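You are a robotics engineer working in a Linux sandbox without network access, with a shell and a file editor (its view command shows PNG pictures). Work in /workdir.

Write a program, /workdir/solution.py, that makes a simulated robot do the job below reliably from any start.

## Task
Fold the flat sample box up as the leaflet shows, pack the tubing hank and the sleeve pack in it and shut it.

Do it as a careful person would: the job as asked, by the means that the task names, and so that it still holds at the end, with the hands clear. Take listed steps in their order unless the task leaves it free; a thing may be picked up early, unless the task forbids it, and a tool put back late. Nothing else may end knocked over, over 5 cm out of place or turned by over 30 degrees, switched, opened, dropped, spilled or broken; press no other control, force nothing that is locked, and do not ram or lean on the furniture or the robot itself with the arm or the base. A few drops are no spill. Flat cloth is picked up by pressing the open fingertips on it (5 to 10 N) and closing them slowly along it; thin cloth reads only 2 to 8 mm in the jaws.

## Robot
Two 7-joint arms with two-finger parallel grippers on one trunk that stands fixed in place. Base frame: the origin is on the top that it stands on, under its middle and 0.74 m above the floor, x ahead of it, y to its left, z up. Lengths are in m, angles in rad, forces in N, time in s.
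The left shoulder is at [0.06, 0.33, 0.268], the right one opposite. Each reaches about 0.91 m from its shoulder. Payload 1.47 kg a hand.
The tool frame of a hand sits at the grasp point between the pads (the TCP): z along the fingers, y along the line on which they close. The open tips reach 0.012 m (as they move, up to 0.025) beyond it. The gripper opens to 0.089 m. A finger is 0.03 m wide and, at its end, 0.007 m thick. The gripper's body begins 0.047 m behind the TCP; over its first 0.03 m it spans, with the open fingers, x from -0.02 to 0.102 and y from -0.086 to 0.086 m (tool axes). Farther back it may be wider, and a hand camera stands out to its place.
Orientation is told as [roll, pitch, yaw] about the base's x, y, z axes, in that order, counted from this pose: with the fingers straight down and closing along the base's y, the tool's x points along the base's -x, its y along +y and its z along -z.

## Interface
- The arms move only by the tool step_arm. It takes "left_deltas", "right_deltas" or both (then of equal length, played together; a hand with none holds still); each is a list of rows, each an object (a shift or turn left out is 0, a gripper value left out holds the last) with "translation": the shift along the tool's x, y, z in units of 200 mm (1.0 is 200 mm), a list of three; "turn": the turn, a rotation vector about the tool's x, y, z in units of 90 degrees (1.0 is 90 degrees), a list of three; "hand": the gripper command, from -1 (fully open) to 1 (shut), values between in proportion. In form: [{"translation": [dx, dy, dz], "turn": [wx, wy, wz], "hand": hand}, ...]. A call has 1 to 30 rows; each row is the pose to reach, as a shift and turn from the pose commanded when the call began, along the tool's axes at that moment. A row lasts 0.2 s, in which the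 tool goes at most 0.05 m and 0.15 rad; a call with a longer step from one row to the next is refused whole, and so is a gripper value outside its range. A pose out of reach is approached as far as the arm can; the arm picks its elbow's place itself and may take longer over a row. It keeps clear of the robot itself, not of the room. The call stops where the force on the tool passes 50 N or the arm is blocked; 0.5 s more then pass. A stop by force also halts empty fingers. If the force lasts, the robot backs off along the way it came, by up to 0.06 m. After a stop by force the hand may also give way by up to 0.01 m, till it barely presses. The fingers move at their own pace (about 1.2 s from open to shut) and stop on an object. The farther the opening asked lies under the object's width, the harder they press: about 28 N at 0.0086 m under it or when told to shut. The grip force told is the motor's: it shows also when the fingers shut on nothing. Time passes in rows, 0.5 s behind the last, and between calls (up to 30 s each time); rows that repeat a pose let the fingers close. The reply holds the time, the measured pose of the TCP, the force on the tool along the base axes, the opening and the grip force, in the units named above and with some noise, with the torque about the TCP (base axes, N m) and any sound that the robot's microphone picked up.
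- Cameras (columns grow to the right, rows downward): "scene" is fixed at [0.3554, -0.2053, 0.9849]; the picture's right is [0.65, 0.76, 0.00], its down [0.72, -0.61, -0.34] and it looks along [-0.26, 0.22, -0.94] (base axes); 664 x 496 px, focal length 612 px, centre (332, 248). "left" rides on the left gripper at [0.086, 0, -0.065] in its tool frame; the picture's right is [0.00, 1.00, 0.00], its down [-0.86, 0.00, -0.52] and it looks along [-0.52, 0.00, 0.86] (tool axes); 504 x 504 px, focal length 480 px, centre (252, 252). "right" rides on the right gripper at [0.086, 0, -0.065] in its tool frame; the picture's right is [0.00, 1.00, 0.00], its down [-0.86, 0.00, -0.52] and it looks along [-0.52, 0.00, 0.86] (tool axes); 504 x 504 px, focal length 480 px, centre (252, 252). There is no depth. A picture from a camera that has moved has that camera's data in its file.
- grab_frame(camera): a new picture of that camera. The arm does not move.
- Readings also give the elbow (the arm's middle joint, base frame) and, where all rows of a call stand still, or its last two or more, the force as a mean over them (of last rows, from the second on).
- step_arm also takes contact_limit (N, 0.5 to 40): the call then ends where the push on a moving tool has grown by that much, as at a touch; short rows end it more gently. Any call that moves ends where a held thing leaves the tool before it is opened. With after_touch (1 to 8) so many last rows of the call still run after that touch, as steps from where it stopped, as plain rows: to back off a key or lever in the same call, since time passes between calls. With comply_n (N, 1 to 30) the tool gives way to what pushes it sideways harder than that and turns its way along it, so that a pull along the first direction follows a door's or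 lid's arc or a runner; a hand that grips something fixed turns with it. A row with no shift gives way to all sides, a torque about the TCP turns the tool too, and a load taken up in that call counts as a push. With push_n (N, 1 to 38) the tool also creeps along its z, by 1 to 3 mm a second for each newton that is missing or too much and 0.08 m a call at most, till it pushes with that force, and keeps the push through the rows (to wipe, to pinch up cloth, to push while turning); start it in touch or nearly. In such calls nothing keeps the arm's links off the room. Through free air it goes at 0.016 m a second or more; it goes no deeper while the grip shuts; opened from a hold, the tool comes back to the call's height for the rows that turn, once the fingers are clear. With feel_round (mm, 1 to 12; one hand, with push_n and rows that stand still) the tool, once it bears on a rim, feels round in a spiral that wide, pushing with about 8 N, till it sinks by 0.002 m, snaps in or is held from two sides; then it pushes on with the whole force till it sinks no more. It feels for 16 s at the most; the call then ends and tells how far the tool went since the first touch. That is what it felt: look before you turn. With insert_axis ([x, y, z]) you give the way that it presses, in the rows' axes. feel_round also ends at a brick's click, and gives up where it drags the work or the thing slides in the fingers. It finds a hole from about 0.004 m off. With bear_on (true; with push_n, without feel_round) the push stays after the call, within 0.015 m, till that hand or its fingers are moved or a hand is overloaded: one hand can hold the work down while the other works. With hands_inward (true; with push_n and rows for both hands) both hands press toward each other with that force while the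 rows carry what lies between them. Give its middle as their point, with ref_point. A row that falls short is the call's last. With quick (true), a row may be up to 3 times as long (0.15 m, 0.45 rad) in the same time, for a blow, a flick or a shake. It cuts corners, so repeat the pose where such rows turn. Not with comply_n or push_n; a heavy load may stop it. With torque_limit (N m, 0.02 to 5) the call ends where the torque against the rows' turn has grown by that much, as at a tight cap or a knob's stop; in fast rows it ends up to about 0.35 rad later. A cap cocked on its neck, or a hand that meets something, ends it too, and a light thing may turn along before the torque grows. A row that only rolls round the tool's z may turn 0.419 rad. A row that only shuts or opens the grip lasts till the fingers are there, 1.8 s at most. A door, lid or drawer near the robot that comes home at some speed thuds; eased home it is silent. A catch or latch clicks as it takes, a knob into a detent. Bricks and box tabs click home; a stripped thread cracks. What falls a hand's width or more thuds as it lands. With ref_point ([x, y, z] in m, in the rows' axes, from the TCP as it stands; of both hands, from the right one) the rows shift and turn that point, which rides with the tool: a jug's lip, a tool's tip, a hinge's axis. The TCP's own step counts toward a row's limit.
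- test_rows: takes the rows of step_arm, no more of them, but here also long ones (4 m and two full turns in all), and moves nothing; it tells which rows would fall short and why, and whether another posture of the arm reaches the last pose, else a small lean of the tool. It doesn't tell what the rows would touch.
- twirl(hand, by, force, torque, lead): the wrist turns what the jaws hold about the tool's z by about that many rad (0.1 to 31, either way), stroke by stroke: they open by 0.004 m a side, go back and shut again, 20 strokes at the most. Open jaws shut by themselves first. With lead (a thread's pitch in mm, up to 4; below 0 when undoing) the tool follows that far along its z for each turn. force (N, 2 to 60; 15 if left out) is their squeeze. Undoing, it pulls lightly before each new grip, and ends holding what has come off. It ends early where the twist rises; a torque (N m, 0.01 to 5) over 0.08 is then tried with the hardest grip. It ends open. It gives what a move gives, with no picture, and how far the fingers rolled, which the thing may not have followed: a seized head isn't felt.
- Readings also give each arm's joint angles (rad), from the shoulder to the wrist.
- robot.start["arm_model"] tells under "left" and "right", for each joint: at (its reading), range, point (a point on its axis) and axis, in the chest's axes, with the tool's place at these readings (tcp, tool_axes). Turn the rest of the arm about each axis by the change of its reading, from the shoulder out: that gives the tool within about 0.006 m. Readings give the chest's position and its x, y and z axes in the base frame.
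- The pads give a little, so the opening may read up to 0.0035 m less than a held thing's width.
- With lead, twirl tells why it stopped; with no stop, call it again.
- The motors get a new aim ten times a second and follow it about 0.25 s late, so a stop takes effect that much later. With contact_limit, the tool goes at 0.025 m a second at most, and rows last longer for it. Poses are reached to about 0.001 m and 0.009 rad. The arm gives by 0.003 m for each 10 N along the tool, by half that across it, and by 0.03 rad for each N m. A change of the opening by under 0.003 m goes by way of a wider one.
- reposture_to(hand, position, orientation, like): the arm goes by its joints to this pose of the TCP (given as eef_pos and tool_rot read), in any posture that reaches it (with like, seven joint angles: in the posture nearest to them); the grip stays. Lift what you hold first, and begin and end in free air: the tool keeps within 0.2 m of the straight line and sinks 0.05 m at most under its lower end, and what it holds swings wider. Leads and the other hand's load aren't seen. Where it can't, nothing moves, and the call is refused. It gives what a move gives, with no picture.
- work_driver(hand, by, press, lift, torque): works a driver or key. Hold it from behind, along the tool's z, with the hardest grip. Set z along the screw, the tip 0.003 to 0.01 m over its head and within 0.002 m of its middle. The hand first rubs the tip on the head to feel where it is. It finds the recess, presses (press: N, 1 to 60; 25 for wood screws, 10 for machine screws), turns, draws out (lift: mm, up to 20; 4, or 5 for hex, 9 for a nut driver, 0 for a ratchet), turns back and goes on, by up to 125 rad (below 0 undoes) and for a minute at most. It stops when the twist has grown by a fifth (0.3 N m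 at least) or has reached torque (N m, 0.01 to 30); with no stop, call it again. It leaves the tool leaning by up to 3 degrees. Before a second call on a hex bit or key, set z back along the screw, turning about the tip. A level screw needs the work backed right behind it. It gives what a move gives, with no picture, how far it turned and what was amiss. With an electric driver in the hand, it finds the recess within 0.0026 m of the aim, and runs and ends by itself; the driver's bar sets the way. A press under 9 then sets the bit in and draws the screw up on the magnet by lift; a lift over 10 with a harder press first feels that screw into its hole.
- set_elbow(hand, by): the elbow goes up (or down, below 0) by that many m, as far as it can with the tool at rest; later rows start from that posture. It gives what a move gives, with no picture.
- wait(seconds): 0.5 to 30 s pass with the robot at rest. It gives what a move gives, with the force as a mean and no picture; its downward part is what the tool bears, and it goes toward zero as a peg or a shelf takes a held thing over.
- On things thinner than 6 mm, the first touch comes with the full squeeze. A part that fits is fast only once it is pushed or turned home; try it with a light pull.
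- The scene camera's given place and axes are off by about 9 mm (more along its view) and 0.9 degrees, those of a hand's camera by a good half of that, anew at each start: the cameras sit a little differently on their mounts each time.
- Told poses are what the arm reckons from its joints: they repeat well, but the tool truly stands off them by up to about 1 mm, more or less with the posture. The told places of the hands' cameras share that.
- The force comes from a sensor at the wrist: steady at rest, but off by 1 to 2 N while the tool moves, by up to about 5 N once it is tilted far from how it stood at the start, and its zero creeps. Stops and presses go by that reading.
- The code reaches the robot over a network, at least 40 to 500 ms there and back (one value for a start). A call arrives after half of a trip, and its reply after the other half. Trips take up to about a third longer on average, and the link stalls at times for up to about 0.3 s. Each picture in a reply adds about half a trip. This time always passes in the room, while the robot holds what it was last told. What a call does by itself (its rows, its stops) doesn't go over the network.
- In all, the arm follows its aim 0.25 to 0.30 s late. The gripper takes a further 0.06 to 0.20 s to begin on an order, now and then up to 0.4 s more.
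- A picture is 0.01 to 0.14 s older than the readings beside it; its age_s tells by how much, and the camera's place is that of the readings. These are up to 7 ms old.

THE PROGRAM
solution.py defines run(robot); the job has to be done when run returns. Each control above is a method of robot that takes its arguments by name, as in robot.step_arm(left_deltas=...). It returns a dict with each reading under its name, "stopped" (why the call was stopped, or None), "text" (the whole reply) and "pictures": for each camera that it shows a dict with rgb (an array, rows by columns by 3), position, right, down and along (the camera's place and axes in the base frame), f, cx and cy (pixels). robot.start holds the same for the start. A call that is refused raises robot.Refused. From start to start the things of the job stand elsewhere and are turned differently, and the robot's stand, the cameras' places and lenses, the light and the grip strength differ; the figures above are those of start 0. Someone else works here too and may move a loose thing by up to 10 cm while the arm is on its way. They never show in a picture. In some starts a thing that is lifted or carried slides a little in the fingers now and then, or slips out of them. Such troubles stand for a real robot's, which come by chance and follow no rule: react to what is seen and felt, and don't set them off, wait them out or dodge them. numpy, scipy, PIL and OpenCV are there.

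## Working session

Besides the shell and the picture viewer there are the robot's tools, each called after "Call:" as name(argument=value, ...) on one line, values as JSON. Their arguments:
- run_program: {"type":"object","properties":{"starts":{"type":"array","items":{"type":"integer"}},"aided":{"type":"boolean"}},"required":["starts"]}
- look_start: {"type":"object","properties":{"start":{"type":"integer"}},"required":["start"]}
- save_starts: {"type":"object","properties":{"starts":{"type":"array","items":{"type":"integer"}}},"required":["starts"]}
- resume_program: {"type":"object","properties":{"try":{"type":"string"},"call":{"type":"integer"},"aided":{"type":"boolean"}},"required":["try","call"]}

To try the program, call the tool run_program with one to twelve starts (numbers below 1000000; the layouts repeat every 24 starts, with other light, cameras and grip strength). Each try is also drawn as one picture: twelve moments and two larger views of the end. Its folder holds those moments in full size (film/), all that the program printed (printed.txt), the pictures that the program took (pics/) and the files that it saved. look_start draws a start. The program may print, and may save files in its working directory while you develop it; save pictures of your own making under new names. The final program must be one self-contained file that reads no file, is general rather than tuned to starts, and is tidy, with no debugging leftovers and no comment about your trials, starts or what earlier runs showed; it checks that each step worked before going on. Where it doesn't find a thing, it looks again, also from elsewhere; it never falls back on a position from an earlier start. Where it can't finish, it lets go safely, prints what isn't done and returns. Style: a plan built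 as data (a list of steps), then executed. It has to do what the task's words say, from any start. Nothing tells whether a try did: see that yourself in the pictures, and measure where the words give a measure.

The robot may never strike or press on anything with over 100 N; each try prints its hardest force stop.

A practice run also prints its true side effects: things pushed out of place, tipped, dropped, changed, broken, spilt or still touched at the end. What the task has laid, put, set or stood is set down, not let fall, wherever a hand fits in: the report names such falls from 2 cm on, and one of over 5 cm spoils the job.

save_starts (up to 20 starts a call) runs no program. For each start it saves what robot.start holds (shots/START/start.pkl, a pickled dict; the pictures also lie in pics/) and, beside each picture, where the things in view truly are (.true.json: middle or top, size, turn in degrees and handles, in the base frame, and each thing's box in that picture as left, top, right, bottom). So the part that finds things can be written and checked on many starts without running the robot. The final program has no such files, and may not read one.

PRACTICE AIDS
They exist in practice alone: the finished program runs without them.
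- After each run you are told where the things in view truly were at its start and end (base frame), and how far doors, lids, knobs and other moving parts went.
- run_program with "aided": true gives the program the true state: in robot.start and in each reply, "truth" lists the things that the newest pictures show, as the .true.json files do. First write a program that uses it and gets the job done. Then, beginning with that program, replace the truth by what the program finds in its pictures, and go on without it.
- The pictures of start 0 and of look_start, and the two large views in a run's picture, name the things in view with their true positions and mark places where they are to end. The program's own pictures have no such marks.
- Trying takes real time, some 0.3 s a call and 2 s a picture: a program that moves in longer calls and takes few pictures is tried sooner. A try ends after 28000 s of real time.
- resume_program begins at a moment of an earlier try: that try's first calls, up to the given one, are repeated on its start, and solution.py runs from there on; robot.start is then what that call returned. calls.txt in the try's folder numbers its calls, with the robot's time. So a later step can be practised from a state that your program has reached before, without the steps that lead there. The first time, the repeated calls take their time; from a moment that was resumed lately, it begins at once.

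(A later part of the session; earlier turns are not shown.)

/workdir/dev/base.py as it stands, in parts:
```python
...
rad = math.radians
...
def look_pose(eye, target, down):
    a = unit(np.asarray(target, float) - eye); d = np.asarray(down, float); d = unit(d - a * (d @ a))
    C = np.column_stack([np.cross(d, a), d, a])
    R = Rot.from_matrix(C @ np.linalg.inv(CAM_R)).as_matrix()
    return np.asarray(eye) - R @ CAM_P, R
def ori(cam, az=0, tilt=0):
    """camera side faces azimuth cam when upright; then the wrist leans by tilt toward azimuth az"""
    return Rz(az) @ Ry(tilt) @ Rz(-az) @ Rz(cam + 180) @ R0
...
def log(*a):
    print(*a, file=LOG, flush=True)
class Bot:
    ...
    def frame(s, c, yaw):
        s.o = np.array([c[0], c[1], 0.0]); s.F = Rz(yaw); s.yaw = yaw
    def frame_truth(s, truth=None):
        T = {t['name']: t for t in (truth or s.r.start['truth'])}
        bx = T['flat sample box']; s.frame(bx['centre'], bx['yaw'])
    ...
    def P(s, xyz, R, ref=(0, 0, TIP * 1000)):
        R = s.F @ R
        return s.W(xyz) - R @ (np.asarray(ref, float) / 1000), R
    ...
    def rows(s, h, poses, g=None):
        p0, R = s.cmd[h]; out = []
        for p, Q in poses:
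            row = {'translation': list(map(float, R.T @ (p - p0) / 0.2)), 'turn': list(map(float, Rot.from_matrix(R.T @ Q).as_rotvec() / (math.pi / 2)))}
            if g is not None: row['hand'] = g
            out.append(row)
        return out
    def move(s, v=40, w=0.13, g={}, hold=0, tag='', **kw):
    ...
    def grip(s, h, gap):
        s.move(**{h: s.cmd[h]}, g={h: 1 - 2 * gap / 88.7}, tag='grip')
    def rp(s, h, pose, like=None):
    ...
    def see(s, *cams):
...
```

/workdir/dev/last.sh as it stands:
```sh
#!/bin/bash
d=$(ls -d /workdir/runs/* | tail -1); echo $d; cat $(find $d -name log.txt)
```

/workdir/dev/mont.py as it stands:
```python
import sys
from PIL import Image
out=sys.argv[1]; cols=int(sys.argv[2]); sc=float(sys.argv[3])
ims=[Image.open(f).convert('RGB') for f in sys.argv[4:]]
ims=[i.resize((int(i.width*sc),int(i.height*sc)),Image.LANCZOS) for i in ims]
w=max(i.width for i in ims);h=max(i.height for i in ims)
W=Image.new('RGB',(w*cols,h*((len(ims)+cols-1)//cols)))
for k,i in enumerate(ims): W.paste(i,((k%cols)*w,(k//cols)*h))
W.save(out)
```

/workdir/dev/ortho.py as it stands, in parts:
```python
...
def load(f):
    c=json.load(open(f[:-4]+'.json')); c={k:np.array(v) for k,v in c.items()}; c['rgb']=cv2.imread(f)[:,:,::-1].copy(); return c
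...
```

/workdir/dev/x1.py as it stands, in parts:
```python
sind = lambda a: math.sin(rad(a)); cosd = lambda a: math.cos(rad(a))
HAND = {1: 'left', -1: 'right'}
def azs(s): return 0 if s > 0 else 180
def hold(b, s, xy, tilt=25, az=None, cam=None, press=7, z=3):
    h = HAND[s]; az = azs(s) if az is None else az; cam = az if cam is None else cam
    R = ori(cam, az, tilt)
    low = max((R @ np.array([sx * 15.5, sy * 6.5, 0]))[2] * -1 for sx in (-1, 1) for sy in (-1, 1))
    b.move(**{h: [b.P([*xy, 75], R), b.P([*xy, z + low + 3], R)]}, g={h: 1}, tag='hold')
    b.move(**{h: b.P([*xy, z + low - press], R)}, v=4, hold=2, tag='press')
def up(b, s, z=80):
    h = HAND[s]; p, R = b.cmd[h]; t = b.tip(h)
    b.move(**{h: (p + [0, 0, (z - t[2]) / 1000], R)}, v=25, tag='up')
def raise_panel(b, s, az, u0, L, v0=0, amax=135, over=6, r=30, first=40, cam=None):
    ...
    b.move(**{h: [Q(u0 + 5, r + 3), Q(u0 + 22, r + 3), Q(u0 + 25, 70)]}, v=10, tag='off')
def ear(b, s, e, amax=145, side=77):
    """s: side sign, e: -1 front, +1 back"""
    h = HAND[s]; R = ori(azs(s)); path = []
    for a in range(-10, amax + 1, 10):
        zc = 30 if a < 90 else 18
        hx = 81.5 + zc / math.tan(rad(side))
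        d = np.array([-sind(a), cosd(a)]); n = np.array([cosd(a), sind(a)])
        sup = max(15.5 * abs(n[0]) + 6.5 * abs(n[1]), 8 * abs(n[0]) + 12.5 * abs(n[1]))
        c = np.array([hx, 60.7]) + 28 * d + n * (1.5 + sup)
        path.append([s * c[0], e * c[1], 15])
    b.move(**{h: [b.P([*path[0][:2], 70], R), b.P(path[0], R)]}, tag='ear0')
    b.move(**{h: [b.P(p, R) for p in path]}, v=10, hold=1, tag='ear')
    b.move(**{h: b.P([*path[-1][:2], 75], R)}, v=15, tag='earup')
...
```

Call:
run_program(starts=[3], aided=true)

```text
start 3: the program ran to its end; ended at 96 s after 45 calls; force stops 1, the hardest at 50 N; side effects: none; picture: runs/021_start3/film.png
truly, at the start (base frame, m): flat sample box middle [0.197, -0.048, 0.002], turned 94.0 degrees; tubing hank middle [0.203, -0.279, 0.009], turned -18.0 degrees; flat sample box inside top [0.195, -0.048, 0.003], turned 94.0 degrees; sleeve pack middle [0.032, 0.187, 0.013], turned 43.0 degrees; flat sample box right front ear middle [0.276, 0.058, 0.002], turned to -0.0 degrees (shut 90.0, open 0.0); flat sample box inner wall middle [0.326, -0.04, 0.002], turned to 0.0 degrees (shut 90.0, open 0.0); flat sample box wall top middle [0.304, -0.041, 0.002], turned to -0.0 degrees (shut 90.0, open 0.0); flat sample box front wall middle [0.281, -0.043, 0.002], turned to -0.0 degrees (shut 90.0, open 0.0); flat sample box right side middle [0.191, 0.053, 0.002], turned to 0.0 degrees (shut 90.0, open 0.0); flat sample box left front ear middle [0.288, -0.144, 0.002], turned to -0.0 degrees (shut 90.0, open 0.0); flat sample box right back ear middle [0.108, 0.047, 0.002], turned to 0.0 degrees (shut 90.0, open 0.0); flat sample box left side middle [0.203, -0.149, 0.002], turned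 to 0.0 degrees (shut 90.0, open 0.0); flat sample box back wall middle [0.113, -0.053, 0.002], turned to -0.0 degrees (shut 90.0, open 0.0); flat sample box left back ear middle [0.121, -0.154, 0.002], turned to 0.0 degrees (shut 90.0, open 0.0)
truly, at the end (base frame, m): flat sample box middle [0.197, -0.048, 0.002], turned 94.0 degrees; tubing hank middle [0.203, -0.279, 0.009], turned -18.0 degrees; flat sample box inside top [0.195, -0.048, 0.003], turned 94.0 degrees; flat sample box left side middle [0.204, -0.143, 0.016], turned to 45.3 degrees (shut 90.0, open 0.0); flat sample box right side middle [0.19, 0.047, 0.016], turned to 46.1 degrees (shut 90.0, open 0.0); flat sample box right front ear middle [0.26, 0.035, 0.031], turned to 70.3 degrees (shut 90.0, open 0.0); flat sample box left back ear middle [0.121, -0.149, 0.015], turned to -0.1 degrees (shut 90.0, open 0.0); flat sample box left front ear middle [0.289, -0.137, 0.015], turned to -1.5 degrees (shut 90.0, open 0.0); flat sample box right back ear middle [0.108, 0.041, 0.015], turned to -1.4 degrees (shut 90.0, open 0.0); flat sample box back wall middle [0.114, -0.054, 0.002], turned to 0.0 degrees (shut 90.0, open 0.0); flat sample box front wall middle [0.281, -0.042, 0.002], turned to 0.5 degrees (shut 90.0, open 0.0); flat sample box wall top middle [0.304, -0.041, 0.002], turned to -0.0 degrees (shut 90.0, open 0.0); flat sample box left lid wing middle [0.039, -0.151, 0.002], turned to -0.0 degrees (shut 90.0, open 0.0); flat sample box right lid wing middle [0.026, 0.031, 0.002], turned to -0.0 degrees (shut 90.0, open 0.0); flat sample box inner wall middle [0.326, -0.039, 0.002], turned to -0.0 degrees (shut 90.0, open 0.0); flat sample box lid middle [0.035, -0.059, 0.002], turned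 to 0.0 degrees (shut 90.0, open 0.0)
truly, parts that move: flat sample box right front ear turns from 90 (shut) to 0 (open) degrees: -0 at the start, -0.7 to 137.7 on the way, 70.3 at the end; flat sample box inner wall turns from 90 (shut) to 0 (open) degrees: 0 at the start, 0 to 0 on the way, -0 at the end; flat sample box wall top turns from 90 (shut) to 0 (open) degrees: -0 at the start, -0 to -0 on the way, -0 at the end; flat sample box front wall turns from 90 (shut) to 0 (open) degrees: -0 at the start, -0 to 0.5 on the way, 0.5 at the end; flat sample box right side turns from 90 (shut) to 0 (open) degrees: 0 at the start, 0 to 134.5 on the way, 46.1 at the end; flat sample box left front ear turns from 90 (shut) to 0 (open) degrees: -0 at the start, -1.5 to -0 on the way, -1.5 at the end; flat sample box right back ear turns from 90 (shut) to 0 (open) degrees: 0 at the start, -1.8 to 0.1 on the way, -1.4 at the end; flat sample box left side turns from 90 (shut) to 0 (open) degrees: 0 at the start, 0 to 132.3 on the way, 45.3 at the end
```

```bash
cd /workdir; sh dev/last.sh
```

```text
/workdir/runs/021_start3
#1 rp l [150.8   0.3  99.8] [0.007, -1.133, 1.052, 2.815, 0.951, 1.311, 1.941] None
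#2 rp r [-150.2   -0.3   99.6] [0.222, -1.101, 0.592, 3.042, 0.571, 1.183, 1.778] None
#3 hold r tip [-9.2 -0.6 13. ] err [ 0.8 -0.6  0.4] 0.002 F [0.  0.3 0. ] gap 0.0
#4 press r tip [-9.5 -0.5  8.6] err [ 0.5 -0.5  6.1] 0.008 F [-6.2  7.7 30.1] gap 0.0
#5 above l tip [141.5  -0.7   7.8] err [-0.5 -0.7 -0.2] 0.002 F [ 0.   0.1 -0.6] gap 0.0
#6 edge l tip [135.6  -0.1   0.1] err [ 5.6 -0.1 -0.4] 0.015 F [13.4  2.6  8. ] gap 0.0
#7 lift l tip [130.8  -0.2  19.3] err [ 8.1 -0.2 -2. ] 0.024 F [15.9  0.3  2.4] gap 0.0
#8 again l tip [141.1  -0.6   1.5] err [-0.9 -0.6  0. ] 0.000 F [ 0.1 -0.2 -0.1] gap 0.0
#10 fold l tip [76.5  0.  23.8] err [1.2 0.  0. ] 0.006 F [ 4.2 -0.1  1.3] gap 0.0
#11 off l tip [120.9  -0.6  70.3] err [-1.1 -0.6  0.3] 0.003 F [-0.2  0.1 -0.5] gap 0.0
#12 SEE {'box': ([-0.0, -1.0, 1.0], 94.0, 0), 'RS': 69, 'LS': 0, 'BW': 0, 'FW': 0, 'WT': 0, 'RBE': -1, 'RFE': -1, 'LBE': 0, 'LFE': 0, 'IW': 0, 'LID': 0, 'LW': 0}
#13 ear0 l tip [110.  -86.   16.3] err [-0.9 -0.8  1.3] 0.004 F [ 0.2 -0.1 -0.4] gap 0.0
#14 ear l tip [ 53.5 -51.1  15.3] err [-0.7 -0.6  0.3] 0.004 F [-0.7  0.  -0.4] gap 0.0
#15 earup l tip [ 53.4 -51.2  75.4] err [-0.8 -0.7  0.4] 0.003 F [-0.1  0.2 -1. ] gap 0.0
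#16 ear0 l tip [110.6  84.7  15.9] err [-0.3 -0.5  0.9] 0.005 F [0.9 0.3 1.2] gap 0.0
#17 ear l tip [53.5 50.  15.2] err [-0.7 -0.5  0.2] 0.003 F [-0.  -0.2 -0.6] gap 0.0
#18 earup l tip [52.9 50.1 75.7] err [-1.3 -0.5  0.7] 0.002 F [-0.1 -0.1 -0.6] gap 0.0
#19  l tip [129.7  -0.3 100.1] err [-0.3 -0.3  0.1] 0.004 F [-0.2  0.3 -0.7] gap 0.0
#20 SEE {'box': ([-0.0, -1.0, 1.0], 94.0, 0), 'LS': 0, 'BW': 1, 'FW': 0, 'WT': 0, 'RS': 46, 'LBE': 0, 'RFE': 70, 'LFE': 0, 'IW': 0, 'RBE': -1, 'LID': 0, 'LW': 0}
#21 up r tip [-9.9  0.3 73.6] err [ 0.1  0.3 -0.3] 0.004 F [0.2 0.3 0.2] gap 0.0
#22  r tip [-149.8   -0.3  100.8] err [ 0.2 -0.3  0.8] 0.005 F [0.6 0.6 0.1] gap 0.0
#23 hold l tip [ 9.  -1.  12.7] err [-1.  -1.   0.2] 0.004 F [ 0.6 -0.5 -0.2] gap 0.0
#24 press l tip [ 8.9 -0.9  8.7] err [-1.1 -0.9  6.2] 0.008 F [ 6.7  1.  24.9] gap 0.0
#25 above r tip [-142.     0.6    8.6] err [0.  0.6 0.6] 0.003 F [ 0.4  0.1 -0.5] gap 0.0
#26 edge r tip [-134.9    0.4    0.7] err [-4.9  0.4  0.2] 0.019 F [-17.2  -3.8   5.8] gap 0.0
#27 lift r tip [-128.9    1.8   20.7] err [-6.3  1.8 -0.6] 0.026 F [-19.3  -0.3   5.5] gap 0.0
#28 again r tip [-142.3    0.9    1.8] err [-0.3  0.9  0.3] 0.003 F [ 0.1  0.3 -0.4] gap 0.0
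#30 fold r tip [-76.9   0.8  24.5] err [-1.6  0.8  0.7] 0.007 F [-3.7 -0.4  0.7] gap 0.0
#31 off r tip [-121.9    0.2   70.8] err [0.1 0.2 0.8] 0.002 F [ 0.4 -0.  -0.4] gap 0.0
#32 SEE {'box': ([0.0, 0.0, 1.0], 93.0, 0), 'RS': 46, 'LS': 68, 'BW': 0, 'FW': 0, 'RFE': 70, 'WT': 0, 'RBE': -1, 'LFE': 0, 'LBE': 0, 'IW': 0, 'LID': 0, 'RW': 0}
  stopped stopped in row 5 (right hand): the force
#33 ear0 r tip [-111.   -86.5   35.3] err [-0.1 -1.4 20.3] 0.018 F [0.3 0.4 0.5] gap 0.0
   q [1.258, -0.298, -0.67, 2.848, -0.361, 0.572, 2.417] ["right joints allow a turn about the tool's z of: [0.698, -6.109]", 'stops so far: 1, the hardest at 50 N', 'stopped in row 5 (right hand): the force on the tool passed its limit at 50 N (the readings are from after the stop); the commanded pose is now the measured one']
#34 ear r tip [-53.8 -50.8  14.4] err [ 0.4 -0.3 -0.6] 0.006 F [ 0.1 -0.   0.1] gap 0.0
#35 earup r tip [-54.3 -50.7  75.6] err [-0.1 -0.2  0.6] 0.007 F [0.  0.2 0. ] gap 0.0
#36 ear0 r tip [-108.    80.1   70.3] err [ 3.  -5.1 55.3] 0.009 F [0.1 0.1 0.1] gap 0.0
   q [1.543, -1.121, -0.524, 3.164, -0.531, 1.091, 3.06] ['right hand out of reach, approached as far as the arm can: row 4 (row 4: joint 4, 7 at its end (1 is at the shoulder); short by 0.006 m and 0.0 rad)', "right joints allow a turn about the tool's z of: [0.0, -6.283]", 'stops so far: 1, the hardest at 50 N']
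#38 ear r tip [-108.3   75.6   68.1] err [-54.1  25.   53.1] 0.005 F [0.5 0.7 0.2] gap 0.0
   q [1.52, -1.068, -0.511, 3.154, -0.513, 1.061, 3.028] ["right joints allow a turn about the tool's z of: [0.0, -6.283]", 'stops so far: 1, the hardest at 50 N']
#39 earup r tip [-54.2  50.1  74.9] err [ 0.  -0.5 -0.1] 0.003 F [ 0.5  0.3 -0.1] gap 0.0
#40  r tip [-130.8   -0.4   99.3] err [-0.8 -0.4 -0.7] 0.007 F [ 0.6  0.1 -0.1] gap 0.0
#41 SEE {'box': ([0.0, 0.0, 2.0], 94.0, 0), 'RS': 46, 'BW': 0, 'FW': 0, 'RFE': 70, 'WT': 0, 'RBE': -1, 'LS': 45, 'IW': 0, 'LBE': 0, 'LFE': -2, 'LID': 0, 'RW': 0}
#42 up l tip [ 9.2 -0.9 78.5] err [-0.  -0.8 -1.4] 0.006 F [ 0.4  0.1 -0.7] gap 0.0
#43  l tip [149.6  -0.6  99.8] err [-0.4 -0.6 -0.2] 0.008 F [-0.2  0.1 -0.4] gap 0.0
#45 SEE {'box': ([0.0, 0.0, 2.0], 94.0, 0), 'LS': 45, 'RS': 46, 'RFE': 70, 'LBE': 0, 'LFE': -2, 'RBE': -1, 'BW': 0, 'FW': 0, 'WT': 0, 'LW': 0, 'RW': 0, 'IW': 0}
```

```bash
cd /workdir
python3 - <<'EOF'
import json,glob,numpy as np,pickle
for i in range(24):
    T={}
    for f in glob.glob(f'shots/{i}/pics/*.true.json'):
        for t in json.load(open(f))['things']: T[t['name']]=t
    b=T.get('flat sample box'); h=T.get('tubing hank'); p=T.get('sleeve pack')
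    d=pickle.load(open(f'shots/{i}/start.pkl','rb'))
    s=f'{i:2d} '
    if b:
        c=np.array(b['centre'][:2]); y=np.radians(b['yaw']); X=np.array([np.cos(y),np.sin(y)]); Y=np.array([-X[1],X[0]])
        s+=f"box {c} {b['yaw']:4.0f} liftR {np.round(c+.14*X,2)} liftL {np.round(c-.14*X,2)}"
        for n,t in (('hank',h),('pack',p)):
            if t: q=np.array(t['centre'][:2]); s+=f" {n} {np.round(q,2)} rel({(q-c)@X*1000:.0f},{(q-c)@Y*1000:.0f})"
    print(s, [k for k in T if not k.startswith('flat') and k not in('tubing hank','sleeve pack')], np.round(d['chest position'],3))
EOF
```

```text
 0 box [ 0.168 -0.045]   58 liftR [0.24 0.07] liftL [ 0.09 -0.16] hank [ 0.19 -0.29] rel(-193,-148) pack [0.2 0.2] rel(229,103) [] [-0.    -0.     0.268]
 1 box [ 0.186 -0.116]   96 liftR [0.17 0.02] liftL [ 0.2  -0.26] hank [ 0.22 -0.3 ] rel(-186,-10) pack [0.3  0.16] rel(263,-137) [] [ 0.    -0.     0.268]
 2 box [ 0.204 -0.06 ]   64 liftR [0.27 0.07] liftL [ 0.14 -0.19] hank [ 0.23 -0.32] rel(-226,-135) pack [0.   0.15] rel(98,274) [] [-0.    -0.     0.268]
 3 box [ 0.197 -0.048]   94 liftR [0.19 0.09] liftL [ 0.21 -0.19] hank [ 0.2  -0.28] rel(-231,10) pack [0.03 0.19] rel(246,148) [] [-0.     0.     0.268]
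 4 box [ 0.165 -0.039]  110 liftR [0.12 0.09] liftL [ 0.21 -0.17] hank [ 0.26 -0.26] rel(-239,-15) pack [0.21 0.2 ] rel(214,-123) [] [-0.    -0.     0.268]
 5 box [ 0.159 -0.019]   99 liftR [0.14 0.12] liftL [ 0.18 -0.16] hank [ 0.2 -0.3] rel(-284,8) pack [0.11 0.16] rel(186,24) [] [ 0.    -0.     0.268]
 6 box [ 0.165 -0.048]  106 liftR [0.13 0.09] liftL [ 0.2  -0.18] hank [ 0.25 -0.23] rel(-196,-34) pack [0.11 0.16] rel(213,-7) [] [-0.    -0.     0.268]
 7 box [ 0.161 -0.041]   82 liftR [0.18 0.1 ] liftL [ 0.14 -0.18] hank [ 0.18 -0.27] rel(-226,-56) pack [0.22 0.22] rel(266,-20) [] [-0.     0.     0.268]
 8 box [ 0.216 -0.059]   74 liftR [0.25 0.08] liftL [ 0.18 -0.19] hank [ 0.19 -0.37] rel(-308,-57) pack [0.22 0.15] rel(203,51) [] [0.    0.    0.268]
 9 box [ 0.197 -0.016]  103 liftR [0.17 0.12] liftL [ 0.23 -0.15] hank [ 0.15 -0.26] rel(-224,98) pack [0.15 0.25] rel(272,-16) ['yellow probe sleeve'] [ 0.    -0.     0.268]
10 box [ 0.175 -0.083]   82 liftR [0.19 0.06] liftL [ 0.16 -0.22] hank [ 0.26 -0.32] rel(-219,-114) pack [0.02 0.1 ] rel(164,177) [] [-0.    -0.     0.268]
11 box [ 0.189 -0.04 ]   76 liftR [0.22 0.1 ] liftL [ 0.16 -0.18] hank [ 0.22 -0.28] rel(-224,-84) pack [0.11 0.18] rel(189,131) [] [-0.     0.     0.268]
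12 box [ 0.132 -0.105]   96 liftR [0.12 0.03] liftL [ 0.15 -0.24] hank [ 0.22 -0.3 ] rel(-205,-70) pack [0.12 0.11] rel(211,-9) [] [-0.    -0.     0.268]
13 box [ 0.25  -0.114]  101 liftR [0.22 0.02] liftL [ 0.28 -0.25] hank [ 0.22 -0.38] rel(-251,79) pack [0.19 0.09] rel(213,22) [] [0.    0.    0.268]
14 box [ 0.179 -0.103]   92 liftR [0.17 0.04] liftL [ 0.18 -0.24] hank [ 0.26 -0.33] rel(-226,-70) pack [0.14 0.22] rel(322,27) [] [0.    0.    0.268]
15 box [ 0.168 -0.083]   84 liftR [0.18 0.06] liftL [ 0.15 -0.22] hank [ 0.2  -0.31] rel(-226,-59) pack [0.09 0.19] rel(261,106) [] [ 0.    -0.     0.268]
16 box [ 0.22  -0.092]   75 liftR [0.26 0.04] liftL [ 0.18 -0.23] hank [ 0.22 -0.34] rel(-237,-69) pack [0.14 0.1 ] rel(163,123) [] [ 0.    -0.     0.268]
17 box [0.126 0.09 ]  -87 liftR [ 0.13 -0.05] liftL [0.12 0.23] hank [0.23 0.33] rel(-234,114) pack [ 0.04 -0.15] rel(236,-99) ['leaflet'] [ 0.    -0.     0.268]
18 box [0.15  0.052]  -95 liftR [ 0.14 -0.09] liftL [0.16 0.19] hank [0.24 0.29] rel(-242,74) pack [ 0.31 -0.12] rel(152,177) ['leaflet'] [ 0.    -0.     0.268]
19 box [ 0.158 -0.088]   74 liftR [0.2  0.05] liftL [ 0.12 -0.22] hank [ 0.2  -0.35] rel(-238,-108) pack [0.16 0.24] rel(321,88) [] [ 0.    -0.     0.268]
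20 box [ 0.262 -0.065]   73 liftR [0.3  0.07] liftL [ 0.22 -0.2 ] hank [ 0.23 -0.28] rel(-220,-33) pack [0.31 0.2 ] rel(272,30) [] [0.    0.    0.268]
21 box [ 0.256 -0.103]  107 liftR [0.22 0.03] liftL [ 0.3  -0.24] hank [ 0.22 -0.32] rel(-197,95) pack [0.25 0.09] rel(189,-56) [] [ 0.    -0.     0.268]
22 box [ 0.197 -0.075]  112 liftR [0.14 0.05] liftL [ 0.25 -0.2 ] hank [ 0.19 -0.32] rel(-230,97) pack [0.09 0.14] rel(239,16) [] [-0.    -0.     0.268]
23 box [ 0.197 -0.023]  109 liftR [0.15 0.11] liftL [ 0.24 -0.16] hank [ 0.2  -0.28] rel(-250,78) pack [0.24 0.18] rel(174,-103) [] [ 0.    -0.     0.268]
```

```bash
cd /workdir; cat > dev/s1.py <<'EOF'
def run(robot):
    b = Bot(robot)
    log(b.last['left_eef_pos'], b.last['right_eef_pos'], b.last['left_joint angles'], b.last['right_joint angles'])
    L = look_pose(np.array([0.34, 0.16, 0.50]), [0.22, 0.12, 0], [-1, 0.3, 0])
    R = look_pose(np.array([0.34, -0.22, 0.50]), [0.22, -0.18, 0], [-1, -0.3, 0])
    b.rp('left', L); b.rp('right', R)
    b.see('left', 'right')
    r = robot.test_rows(left_deltas=b.rows('left', [b.P([200, 100, 10], ori(90)), b.P([100, 250, 10], ori(90))]))
    log({k: v for k, v in r.items() if k != 'pictures'})
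EOF
cat dev/base.py dev/s1.py > solution.py
```

```text
(no output)
```

Call:
run_program(starts=[12,17,18,9], aided=true)

```text
start 12: the program ran to its end; ended at 7 s after 5 calls; force stops 0; side effects: none; picture: runs/022_start12/film.png
truly, at the start (base frame, m): flat sample box middle [0.132, -0.105, 0.002], turned 96.0 degrees; tubing hank middle [0.223, -0.302, 0.009], turned 38.0 degrees; flat sample box inside top [0.13, -0.105, 0.003], turned 96.0 degrees; sleeve pack middle [0.119, 0.106, 0.013], turned 82.0 degrees; flat sample box inner wall middle [0.26, -0.09, 0.002], turned to 0.0 degrees (shut 90.0, open 0.0); flat sample box wall top middle [0.238, -0.093, 0.002], turned to -0.0 degrees (shut 90.0, open 0.0); flat sample box front wall middle [0.215, -0.095, 0.002], turned to -0.0 degrees (shut 90.0, open 0.0); flat sample box right front ear middle [0.205, 0.005, 0.002], turned to -0.0 degrees (shut 90.0, open 0.0); flat sample box left front ear middle [0.227, -0.195, 0.002], turned to -0.0 degrees (shut 90.0, open 0.0); flat sample box right side middle [0.12, -0.004, 0.002], turned to 0.0 degrees (shut 90.0, open 0.0); flat sample box left side middle [0.143, -0.205, 0.002], turned to 0.0 degrees (shut 90.0, open 0.0)
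truly, at the end (base frame, m): flat sample box middle [0.132, -0.105, 0.002], turned 96.0 degrees; tubing hank middle [0.223, -0.302, 0.009], turned 38.0 degrees; flat sample box inside top [0.13, -0.105, 0.003], turned 96.0 degrees; sleeve pack middle [0.119, 0.106, 0.013], turned 82.0 degrees; flat sample box left front ear middle [0.227, -0.195, 0.002], turned to -0.0 degrees (shut 90.0, open 0.0); flat sample box inner wall middle [0.26, -0.09, 0.002], turned to 0.0 degrees (shut 90.0, open 0.0); flat sample box left side middle [0.143, -0.205, 0.002], turned to 0.0 degrees (shut 90.0, open 0.0); flat sample box wall top middle [0.238, -0.093, 0.002], turned to -0.0 degrees (shut 90.0, open 0.0); flat sample box front wall middle [0.215, -0.095, 0.002], turned to -0.0 degrees (shut 90.0, open 0.0); flat sample box right front ear middle [0.205, 0.005, 0.002], turned to -0.0 degrees (shut 90.0, open 0.0)
truly, parts that move: flat sample box inner wall turns from 90 (shut) to 0 (open) degrees: 0 at the start, 0 to 0 on the way, 0 at the end; flat sample box wall top turns from 90 (shut) to 0 (open) degrees: -0 at the start, -0 to -0 on the way, -0 at the end; flat sample box front wall turns from 90 (shut) to 0 (open) degrees: -0 at the start, -0 to -0 on the way, -0 at the end; flat sample box right front ear turns from 90 (shut) to 0 (open) degrees: -0 at the start, -0 to -0 on the way, -0 at the end; flat sample box left front ear turns from 90 (shut) to 0 (open) degrees: -0 at the start, -0 to -0 on the way, -0 at the end; flat sample box right side turns from 90 (shut) to 0 (open) degrees: 0 at the start, 0 to 0 on the way, 0 at the end; flat sample box left side turns from 90 (shut) to 0 (open) degrees: 0 at the start, 0 to 0 on the way, 0 at the end

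start 17: the program ran to its end; ended at 6 s after 5 calls; force stops 0; side effects: none; picture: runs/022_start17/film.png
truly, at the start (base frame, m): flat sample box middle [0.126, 0.09, 0.002], turned -87.0 degrees; tubing hank middle [0.228, 0.33, 0.009], turned -44.0 degrees; flat sample box inside top [0.128, 0.09, 0.003], turned -87.0 degrees; sleeve pack middle [0.039, -0.151, 0.013], turned 166.0 degrees; leaflet middle [0.514, 0.07, 0.133], turned -84.0 degrees; flat sample box lid flap middle [0.362, 0.101, 0.002], turned to 0.0 degrees (shut 90.0, open 0.0); flat sample box right lid wing middle [0.295, 0.007, 0.002], turned to 0.0 degrees (shut 90.0, open 0.0); flat sample box lid middle [0.288, 0.098, 0.002], turned to -0.0 degrees (shut 90.0, open 0.0); flat sample box left lid wing middle [0.286, 0.189, 0.002], turned to 0.0 degrees (shut 90.0, open 0.0); flat sample box back wall middle [0.21, 0.094, 0.002], turned to -0.0 degrees (shut 90.0, open 0.0); flat sample box right back ear middle [0.214, -0.007, 0.002], turned to 0.0 degrees (shut 90.0, open 0.0); flat sample box left back ear middle [0.204, 0.195, 0.002], turned to 0.0 degrees (shut 90.0, open 0.0); flat sample box right side middle [0.131, -0.011, 0.002], turned to 0.0 degrees (shut 90.0, open 0.0); flat sample box left side middle [0.121, 0.191, 0.002], turned to 0.0 degrees (shut 90.0, open 0.0)
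truly, at the end (base frame, m): flat sample box middle [0.126, 0.09, 0.002], turned -87.0 degrees; tubing hank middle [0.228, 0.33, 0.009], turned -44.0 degrees; flat sample box inside top [0.128, 0.09, 0.003], turned -87.0 degrees; sleeve pack middle [0.039, -0.151, 0.013], turned 166.0 degrees; flat sample box left lid wing middle [0.286, 0.189, 0.002], turned to 0.0 degrees (shut 90.0, open 0.0); leaflet middle [0.514, 0.07, 0.133], turned -84.0 degrees; flat sample box lid middle [0.288, 0.098, 0.002], turned to -0.0 degrees (shut 90.0, open 0.0); flat sample box left back ear middle [0.204, 0.195, 0.002], turned to 0.0 degrees (shut 90.0, open 0.0); flat sample box back wall middle [0.21, 0.094, 0.002], turned to -0.0 degrees (shut 90.0, open 0.0); flat sample box lid flap middle [0.362, 0.101, 0.002], turned to 0.0 degrees (shut 90.0, open 0.0); flat sample box right lid wing middle [0.295, 0.007, 0.002], turned to 0.0 degrees (shut 90.0, open 0.0); flat sample box left side middle [0.121, 0.191, 0.002], turned to 0.0 degrees (shut 90.0, open 0.0); flat sample box right back ear middle [0.214, -0.007, 0.002], turned to 0.0 degrees (shut 90.0, open 0.0)
truly, parts that move: flat sample box lid flap turns from 90 (shut) to 0 (open) degrees: 0 at the start, 0 to 0 on the way, 0 at the end; flat sample box right lid wing turns from 90 (shut) to 0 (open) degrees: 0 at the start, 0 to 0 on the way, 0 at the end; flat sample box lid turns from 90 (shut) to 0 (open) degrees: -0 at the start, -0 to -0 on the way, -0 at the end; flat sample box left lid wing turns from 90 (shut) to 0 (open) degrees: 0 at the start, 0 to 0 on the way, 0 at the end; flat sample box back wall turns from 90 (shut) to 0 (open) degrees: -0 at the start, -0 to -0 on the way, -0 at the end; flat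 sample box right back ear turns from 90 (shut) to 0 (open) degrees: 0 at the start, 0 to 0 on the way, 0 at the end; flat sample box left back ear turns from 90 (shut) to 0 (open) degrees: 0 at the start, 0 to 0 on the way, 0 at the end; flat sample box right side turns from 90 (shut) to 0 (open) degrees: 0 at the start, 0 to 0 on the way, 0 at the end

start 18: the program ran to its end; ended at 7 s after 5 calls; force stops 0; side effects: none; picture: runs/022_start18/film.png
truly, at the start (base frame, m): flat sample box middle [0.15, 0.052, 0.002], turned -95.0 degrees; tubing hank middle [0.245, 0.287, 0.009], turned 144.0 degrees; flat sample box inside top [0.151, 0.052, 0.003], turned -95.0 degrees; sleeve pack middle [0.313, -0.115, 0.013], turned -118.0 degrees; flat sample box right lid wing middle [0.305, -0.055, 0.002], turned to 0.0 degrees (shut 90.0, open 0.0); flat sample box lid flap middle [0.385, 0.029, 0.002], turned to 0.0 degrees (shut 90.0, open 0.0); leaflet middle [0.509, 0.149, 0.133], turned -85.0 degrees; flat sample box lid middle [0.311, 0.036, 0.002], turned to -0.0 degrees (shut 90.0, open 0.0); flat sample box right back ear middle [0.223, -0.056, 0.002], turned to 0.0 degrees (shut 90.0, open 0.0); flat sample box back wall middle [0.233, 0.044, 0.002], turned to -0.0 degrees (shut 90.0, open 0.0); flat sample box left lid wing middle [0.322, 0.127, 0.002], turned to 0.0 degrees (shut 90.0, open 0.0); flat sample box right side middle [0.14, -0.049, 0.002], turned to 0.0 degrees (shut 90.0, open 0.0); flat sample box left back ear middle [0.242, 0.144, 0.002], turned to 0.0 degrees (shut 90.0, open 0.0)
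truly, at the end (base frame, m): flat sample box middle [0.15, 0.052, 0.002], turned -95.0 degrees; tubing hank middle [0.245, 0.287, 0.009], turned 144.0 degrees; flat sample box inside top [0.151, 0.052, 0.003], turned -95.0 degrees; sleeve pack middle [0.313, -0.115, 0.013], turned -118.0 degrees; leaflet middle [0.509, 0.149, 0.133], turned -85.0 degrees; flat sample box left back ear middle [0.242, 0.144, 0.002], turned to 0.0 degrees (shut 90.0, open 0.0); flat sample box left lid wing middle [0.322, 0.127, 0.002], turned to 0.0 degrees (shut 90.0, open 0.0); flat sample box left side middle [0.159, 0.153, 0.002], turned to 0.0 degrees (shut 90.0, open 0.0); flat sample box back wall middle [0.233, 0.044, 0.002], turned to -0.0 degrees (shut 90.0, open 0.0); flat sample box lid middle [0.311, 0.036, 0.002], turned to -0.0 degrees (shut 90.0, open 0.0); flat sample box lid flap middle [0.385, 0.029, 0.002], turned to 0.0 degrees (shut 90.0, open 0.0); flat sample box right lid wing middle [0.305, -0.055, 0.002], turned to 0.0 degrees (shut 90.0, open 0.0); flat sample box right back ear middle [0.223, -0.056, 0.002], turned to 0.0 degrees (shut 90.0, open 0.0)
truly, parts that move: flat sample box right lid wing turns from 90 (shut) to 0 (open) degrees: 0 at the start, 0 to 0 on the way, 0 at the end; flat sample box lid flap turns from 90 (shut) to 0 (open) degrees: 0 at the start, 0 to 0 on the way, 0 at the end; flat sample box lid turns from 90 (shut) to 0 (open) degrees: -0 at the start, -0 to -0 on the way, -0 at the end; flat sample box right back ear turns from 90 (shut) to 0 (open) degrees: 0 at the start, 0 to 0 on the way, 0 at the end; flat sample box back wall turns from 90 (shut) to 0 (open) degrees: -0 at the start, -0 to -0 on the way, -0 at the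 end; flat sample box left lid wing turns from 90 (shut) to 0 (open) degrees: 0 at the start, 0 to 0 on the way, 0 at the end; flat sample box right side turns from 90 (shut) to 0 (open) degrees: 0 at the start, 0 to 0 on the way, 0 at the end; flat sample box left back ear turns from 90 (shut) to 0 (open) degrees: 0 at the start, 0 to 0 on the way, 0 at the end

start 9: the program ran to its end; ended at 7 s after 5 calls; force stops 0; side effects: none; picture: runs/022_start9/film.png
truly, at the start (base frame, m): flat sample box middle [0.197, -0.016, 0.002], turned 103.0 degrees; tubing hank middle [0.152, -0.256, 0.009], turned 91.0 degrees; flat sample box inside top [0.195, -0.016, 0.003], turned 103.0 degrees; sleeve pack middle [0.151, 0.253, 0.013], turned -135.0 degrees; flat sample box left front ear middle [0.303, -0.094, 0.002], turned to -0.0 degrees (shut 90.0, open 0.0); flat sample box right front ear middle [0.256, 0.102, 0.002], turned to -0.0 degrees (shut 90.0, open 0.0); flat sample box inner wall middle [0.323, 0.015, 0.002], turned to 0.0 degrees (shut 90.0, open 0.0); flat sample box wall top middle [0.301, 0.009, 0.002], turned to -0.0 degrees (shut 90.0, open 0.0); flat sample box front wall middle [0.278, 0.004, 0.002], turned to -0.0 degrees (shut 90.0, open 0.0); flat sample box left side middle [0.221, -0.114, 0.002], turned to 0.0 degrees (shut 90.0, open 0.0); flat sample box right side middle [0.173, 0.083, 0.002], turned to 0.0 degrees (shut 90.0, open 0.0); flat sample box left back ear middle [0.14, -0.133, 0.002], turned to 0.0 degrees (shut 90.0, open 0.0); yellow probe sleeve middle [0.252, 0.449, 0.007], turned -90.0 degrees; flat sample box back wall middle [0.116, -0.035, 0.002], turned to -0.0 degrees (shut 90.0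, open 0.0); flat sample box right back ear middle [0.093, 0.063, 0.002], turned to 0.0 degrees (shut 90.0, open 0.0)
truly, at the end (base frame, m): flat sample box middle [0.197, -0.016, 0.002], turned 103.0 degrees; tubing hank middle [0.152, -0.256, 0.009], turned 91.0 degrees; flat sample box inside top [0.195, -0.016, 0.003], turned 103.0 degrees; sleeve pack middle [0.151, 0.253, 0.013], turned -135.0 degrees; flat sample box right front ear middle [0.256, 0.102, 0.002], turned to -0.0 degrees (shut 90.0, open 0.0); flat sample box left side middle [0.221, -0.114, 0.002], turned to 0.0 degrees (shut 90.0, open 0.0); flat sample box left front ear middle [0.303, -0.094, 0.002], turned to -0.0 degrees (shut 90.0, open 0.0); flat sample box right side middle [0.173, 0.083, 0.002], turned to 0.0 degrees (shut 90.0, open 0.0); flat sample box inner wall middle [0.323, 0.015, 0.002], turned to 0.0 degrees (shut 90.0, open 0.0); flat sample box wall top middle [0.301, 0.009, 0.002], turned to -0.0 degrees (shut 90.0, open 0.0); flat sample box front wall middle [0.278, 0.004, 0.002], turned to -0.0 degrees (shut 90.0, open 0.0); flat sample box left back ear middle [0.14, -0.133, 0.002], turned to 0.0 degrees (shut 90.0, open 0.0)
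truly, parts that move: flat sample box left front ear turns from 90 (shut) to 0 (open) degrees: -0 at the start, -0 to -0 on the way, -0 at the end; flat sample box right front ear turns from 90 (shut) to 0 (open) degrees: -0 at the start, -0 to -0 on the way, -0 at the end; flat sample box inner wall turns from 90 (shut) to 0 (open) degrees: 0 at the start, 0 to 0 on the way, 0 at the end; flat sample box wall top turns from 90 (shut) to 0 (open) degrees: -0 at the start, -0 to -0 on the way, -0 at the end; flat sample box front wall turns from 90 (shut) to 0 (open) degrees: -0 at the start, -0 to -0 on the way, -0 at the end; flat sample box left side turns from 90 (shut) to 0 (open) degrees: 0 at the start, 0 to 0 on the way, 0 at the end; flat sample box right side turns from 90 (shut) to 0 (open) degrees: 0 at the start, 0 to 0 on the way, 0 at the end; flat sample box left back ear turns from 90 (shut) to 0 (open) degrees: 0 at the start, 0 to 0 on the way, 0 at the end
```

```bash
cd /workdir; for d in $(ls -d runs/* | tail -4); do cat $(find $d -name log.txt) | cut -c1-700; ls -l --time-style=full-iso $d/film.png; done; python3 dev/mont.py pics/a.png 4 0.8 $(for d in $(ls -d runs/* | tail -4); do ls $d/pics/00[34]*.png; done)
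```

```text
[0.4579, -0.0629, 0.2358] [0.3943, -0.4386, 0.2776] [0.688, 0.298, 0.105, 1.641, -0.033, 1.206, -2.34] [-1.03, -0.531, 0.585, 2.304, 0.293, 1.306, 2.553]
#1 rp l [286.9 159.  387.6] [-0.215, -1.089, 0.347, 2.325, 0.532, 1.559, -0.192] None
#2 rp r [ 286.7 -219.1  388.1] [0.721, -1.077, -0.155, 2.384, -0.119, 1.459, 0.346] None
#4 SEE {'box': ([132.0, -105.0, 2.0], 96.0, 0), 'LFE': 0, 'IW': 0, 'LS': 0, 'WT': 0, 'FW': 0, 'RFE': 0}
{'stopped': None, 'text': 'left hand would fall short: row 2 (row 2: joint 4, 7 at its end (1 is at the shoulder); short by 0.107 m and 0.0 rad; no clear posture reaches the last pose from here)', 'left hand would fall short': 'row 2 (row 2: joint 4, 7 at its end (1 is at the shoulder); short by 0.107 m and 0.0 rad; no clear posture reaches the last pose from here)', 'truth': [{'name': 'flat sample box', 'centre': [0.132, -0.105, 0.002], 'size': [0.163, 0.128, 0.003], 'yaw': 96.0, 'tilt': 0, 'foot_top_z': [0.0, 0.003]}, {'name': 'tubing hank', 'centre': [0.223, -0.302, 0.009], 'size': [0.084, 0.084, 0.017], 'yaw': 38.0, 'tilt': 0, 'foot_top_z': [0.0, 0.017]}, {'name': 'flat sample box inside
-rw-r--r-- 1 agent agent 862420 1970-01-01 00:00:00.000000000 +0000 runs/022_start12/film.png
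[0.186, 0.7102, 0.3418] [0.3881, 0.057, 0.3186] [-1.126, -0.267, -0.106, 1.99, -0.028, 1.417, 1.918] [0.745, 0.094, 0.129, 1.669, -0.012, 1.377, -2.265]
#1 rp l [286.3 158.7 387.9] [0.52, -0.963, 0.054, 2.361, 0.087, 1.374, 0.288] None
#2 rp r [ 287.1 -219.1  387.5] [-0.291, -1.114, 0.223, 2.36, 0.475, 1.607, -0.346] None
#4 SEE {'box': ([126.0, 90.0, 2.0], -87.0, 0), 'LW': 0, 'LID': 0, 'LBE': 0, 'BW': 0, 'FLAP': 0, 'RW': 0, 'LS': 0, 'RBE': 0}
{'stopped': None, 'text': 'left hand would fall short: row 2 (row 2: joint 4, 7 at its end (1 is at the shoulder); short by 0.107 m and 0.0 rad; no clear posture reaches the last pose from here)', 'left hand would fall short': 'row 2 (row 2: joint 4, 7 at its end (1 is at the shoulder); short by 0.107 m and 0.0 rad; no clear posture reaches the last pose from here)', 'truth': [{'name': 'flat sample box', 'centre': [0.126, 0.09, 0.002], 'size': [0.163, 0.128, 0.003], 'yaw': -87.0, 'tilt': 0, 'foot_top_z': [0.0, 0.003]}, {'name': 'tubing hank', 'centre': [0.228, 0.33, 0.009], 'size': [0.084, 0.084, 0.017], 'yaw': -44.0, 'tilt': 0, 'foot_top_z': [0.0, 0.017]}, {'name': 'flat sample box inside',
-rw-r--r-- 1 agent agent 931043 1970-01-01 00:00:00.000000000 +0000 runs/022_start17/film.png
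[0.256, 0.6794, 0.2631] [0.3855, -0.0695, 0.339] [-0.819, -0.258, -0.218, 2.203, -0.059, 1.192, 2.133] [0.646, -0.211, 0.026, 1.946, 0.005, 1.405, -2.471]
#1 rp l [286.6 158.7 388.3] [0.653, -0.962, -0.009, 2.361, 0.003, 1.368, 0.38] None
#2 rp r [ 286.5 -218.8  387.8] [-0.293, -1.108, 0.225, 2.354, 0.475, 1.614, -0.344] None
#4 SEE {'box': ([150.0, 52.0, 2.0], -95.0, 0), 'LBE': 0, 'LW': 0, 'LS': 0, 'BW': 0, 'LID': 0, 'FLAP': 0, 'RW': 0, 'RBE': 0}
{'stopped': None, 'text': 'left hand would fall short: row 2 (row 2: joint 4, 7 at its end (1 is at the shoulder); short by 0.108 m and 0.0 rad; no clear posture reaches the last pose from here)', 'left hand would fall short': 'row 2 (row 2: joint 4, 7 at its end (1 is at the shoulder); short by 0.108 m and 0.0 rad; no clear posture reaches the last pose from here)', 'truth': [{'name': 'flat sample box', 'centre': [0.15, 0.052, 0.002], 'size': [0.163, 0.128, 0.003], 'yaw': -95.0, 'tilt': 0, 'foot_top_z': [0.0, 0.003]}, {'name': 'tubing hank', 'centre': [0.245, 0.287, 0.009], 'size': [0.084, 0.084, 0.017], 'yaw': 144.0, 'tilt': 0, 'foot_top_z': [0.0, 0.017]}, {'name': 'flat sample box inside'
-rw-r--r-- 1 agent agent 916868 1970-01-01 00:00:00.000000000 +0000 runs/022_start18/film.png
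[0.4278, 0.1749, 0.2491] [0.427, -0.1781, 0.2619] [0.675, -0.255, -0.251, 2.238, -0.072, 1.155, -2.684] [1.431, -0.454, -0.892, 2.204, -0.368, 1.253, -2.435]
#1 rp l [286.7 159.2 388.1] [-0.211, -1.086, 0.344, 2.323, 0.531, 1.56, -0.188] None
#2 rp r [ 286.2 -219.2  388.1] [-0.291, -1.11, 0.222, 2.356, 0.475, 1.614, -0.342] None
#4 SEE {'box': ([197.0, -16.0, 2.0], 103.0, 0), 'RFE': 0, 'LS': 0, 'LFE': 0, 'RS': 0, 'IW': 0, 'WT': 0, 'FW': 0, 'LBE': 0}
{'stopped': None, 'text': 'left hand would fall short: row 2 (row 2: joint 4, 7 at its end (1 is at the shoulder); short by 0.107 m and 0.0 rad; no clear posture reaches the last pose from here)', 'left hand would fall short': 'row 2 (row 2: joint 4, 7 at its end (1 is at the shoulder); short by 0.107 m and 0.0 rad; no clear posture reaches the last pose from here)', 'truth': [{'name': 'flat sample box', 'centre': [0.197, -0.016, 0.002], 'size': [0.163, 0.128, 0.003], 'yaw': 103.0, 'tilt': 0, 'foot_top_z': [0.0, 0.003]}, {'name': 'tubing hank', 'centre': [0.152, -0.256, 0.009], 'size': [0.084, 0.084, 0.017], 'yaw': 91.0, 'tilt': 0, 'foot_top_z': [0.0, 0.017]}, {'name': 'flat sample box insid
-rw-r--r-- 1 agent agent 873765 1970-01-01 00:00:00.000000000 +0000 runs/022_start9/film.png
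```

View /workdir/pics/a.png

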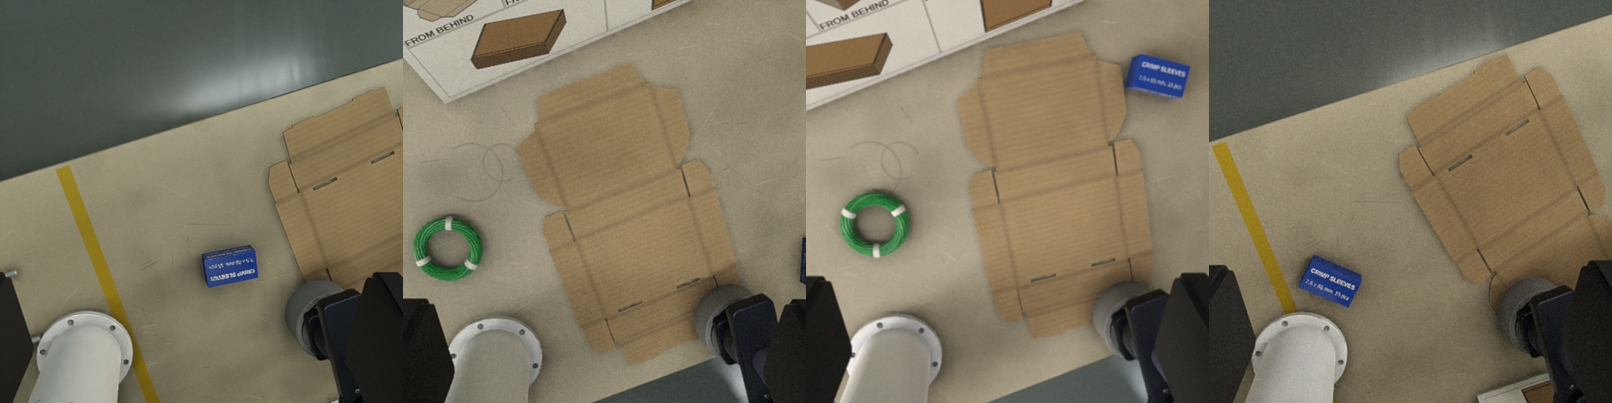

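```bash
cd /workdir
python3 - <<'EOF'
s=open('dev/x1.py').read()
s=s[:s.index('def ear(')]
s+='''def ear(b, s, e, amax=150, side=72, cam=None):
    """s: side sign, e: -1 front, +1 back"""
    h = HAND[s]; R = ori(azs(s) if cam is None else cam); path = []
    for a in [-25] + list(range(0, amax + 1, 15)):
        zc = 36 if a < 80 else 15
        hx = 81.5 + zc / math.tan(rad(side))
        d = np.array([-sind(a), cosd(a)]); n = np.array([cosd(a), sind(a)])
        m = R.T @ np.array([s * n[0], e * n[1], 0])
        sup = max(15.5 * abs(m[0]) + 6.5 * abs(m[1]), 8 * abs(m[0]) + 12.5 * abs(m[1]))
        c = np.array([hx, 60.7]) + 24 * d + n * (1.5 + sup)
        path.append([s * c[0], e * c[1], 15])
    b.move(**{h: [b.P([*path[0][:2], 65], R), b.P(path[0], R)]}, tag='ear0')
    b.move(**{h: [b.P(p, R) for p in path] }, v=15, hold=1, tag='ear')
    b.move(**{h: [b.P(path[-3], R), b.P([*path[-3][:2], 65], R)]}, v=20, tag='earup')
def carry(b, h, grasp, c, yaw, v=15):
    """grasp: callable giving the pose in the box frame"""
    c0, y0 = b.o.copy(), b.yaw; path = []
    n = max(1, int(abs(yaw - y0) / 15) + 1)
    for k in range(1, n + 1):
        b.frame(c0[:2] + (np.array(c) - c0[:2]) * k / n, y0 + (yaw - y0) * k / n); path.append(grasp())
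    b.move(**{h: path}, v=v, w=0.1, tag='carry')
'''
open('dev/lib1.py','w').write(s)
EOF
cat > dev/x2.py <<'EOF'
def run(robot):
    b = Bot(robot); b.frame_truth(); P = b.P
    b.rp('left', P([150, 0, 80], ori(0))); b.rp('right', P([-30, 0, 100], ori(-90, -135, 30)))
    hold(b, -1, (0, -10), 30, -150, -90, press=6)
    raise_panel(b, 1, 0, 81.5, 39, amax=140)
    up(b, -1); b.move(right=P([-120, -30, 100], ori(-90)))
    G = lambda z=16: P([87, 0, z], ori(-90, 0, 15))
    b.move(left=G(70), g={'left': 0}); b.move(left=G(), hold=1); b.grip('left', 0)
    carry(b, 'left', G, (0.225, 0), 90)
    b.grip('left', 35); b.move(left=P([100, 0, 100], ori(-90)), g={'left': 0.2})
    log(b.see('left'), b.seen['centre']); b.frame(b.seen['centre'], b.seen['yaw'])
    b.move(left=P([130, -50, 80], ori(-90)), g={'left': 1})
    for s in (1, -1):
        hold(b, -s, (-s * 30, 0), 30, cam=-90, press=6)
        if s < 0:
            b.move(right=P([-150, 0, 80], ori(180)))
            raise_panel(b, s, azs(s), 81.5, 39, amax=140)
        ear(b, s, -1, cam=-90); ear(b, s, 1, cam=-90)
        b.move(**{HAND[s]: P([s * 130, 0, 100], ori(-90))})
        b.see(HAND[s])
        if s > 0:
            up(b, -s)
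            b.move(**{HAND[-s]: P([-s * 150, 0, 100], ori(-90))})
EOF
cat dev/base.py dev/lib1.py dev/x2.py > solution.py
```

```text
(no output)
```

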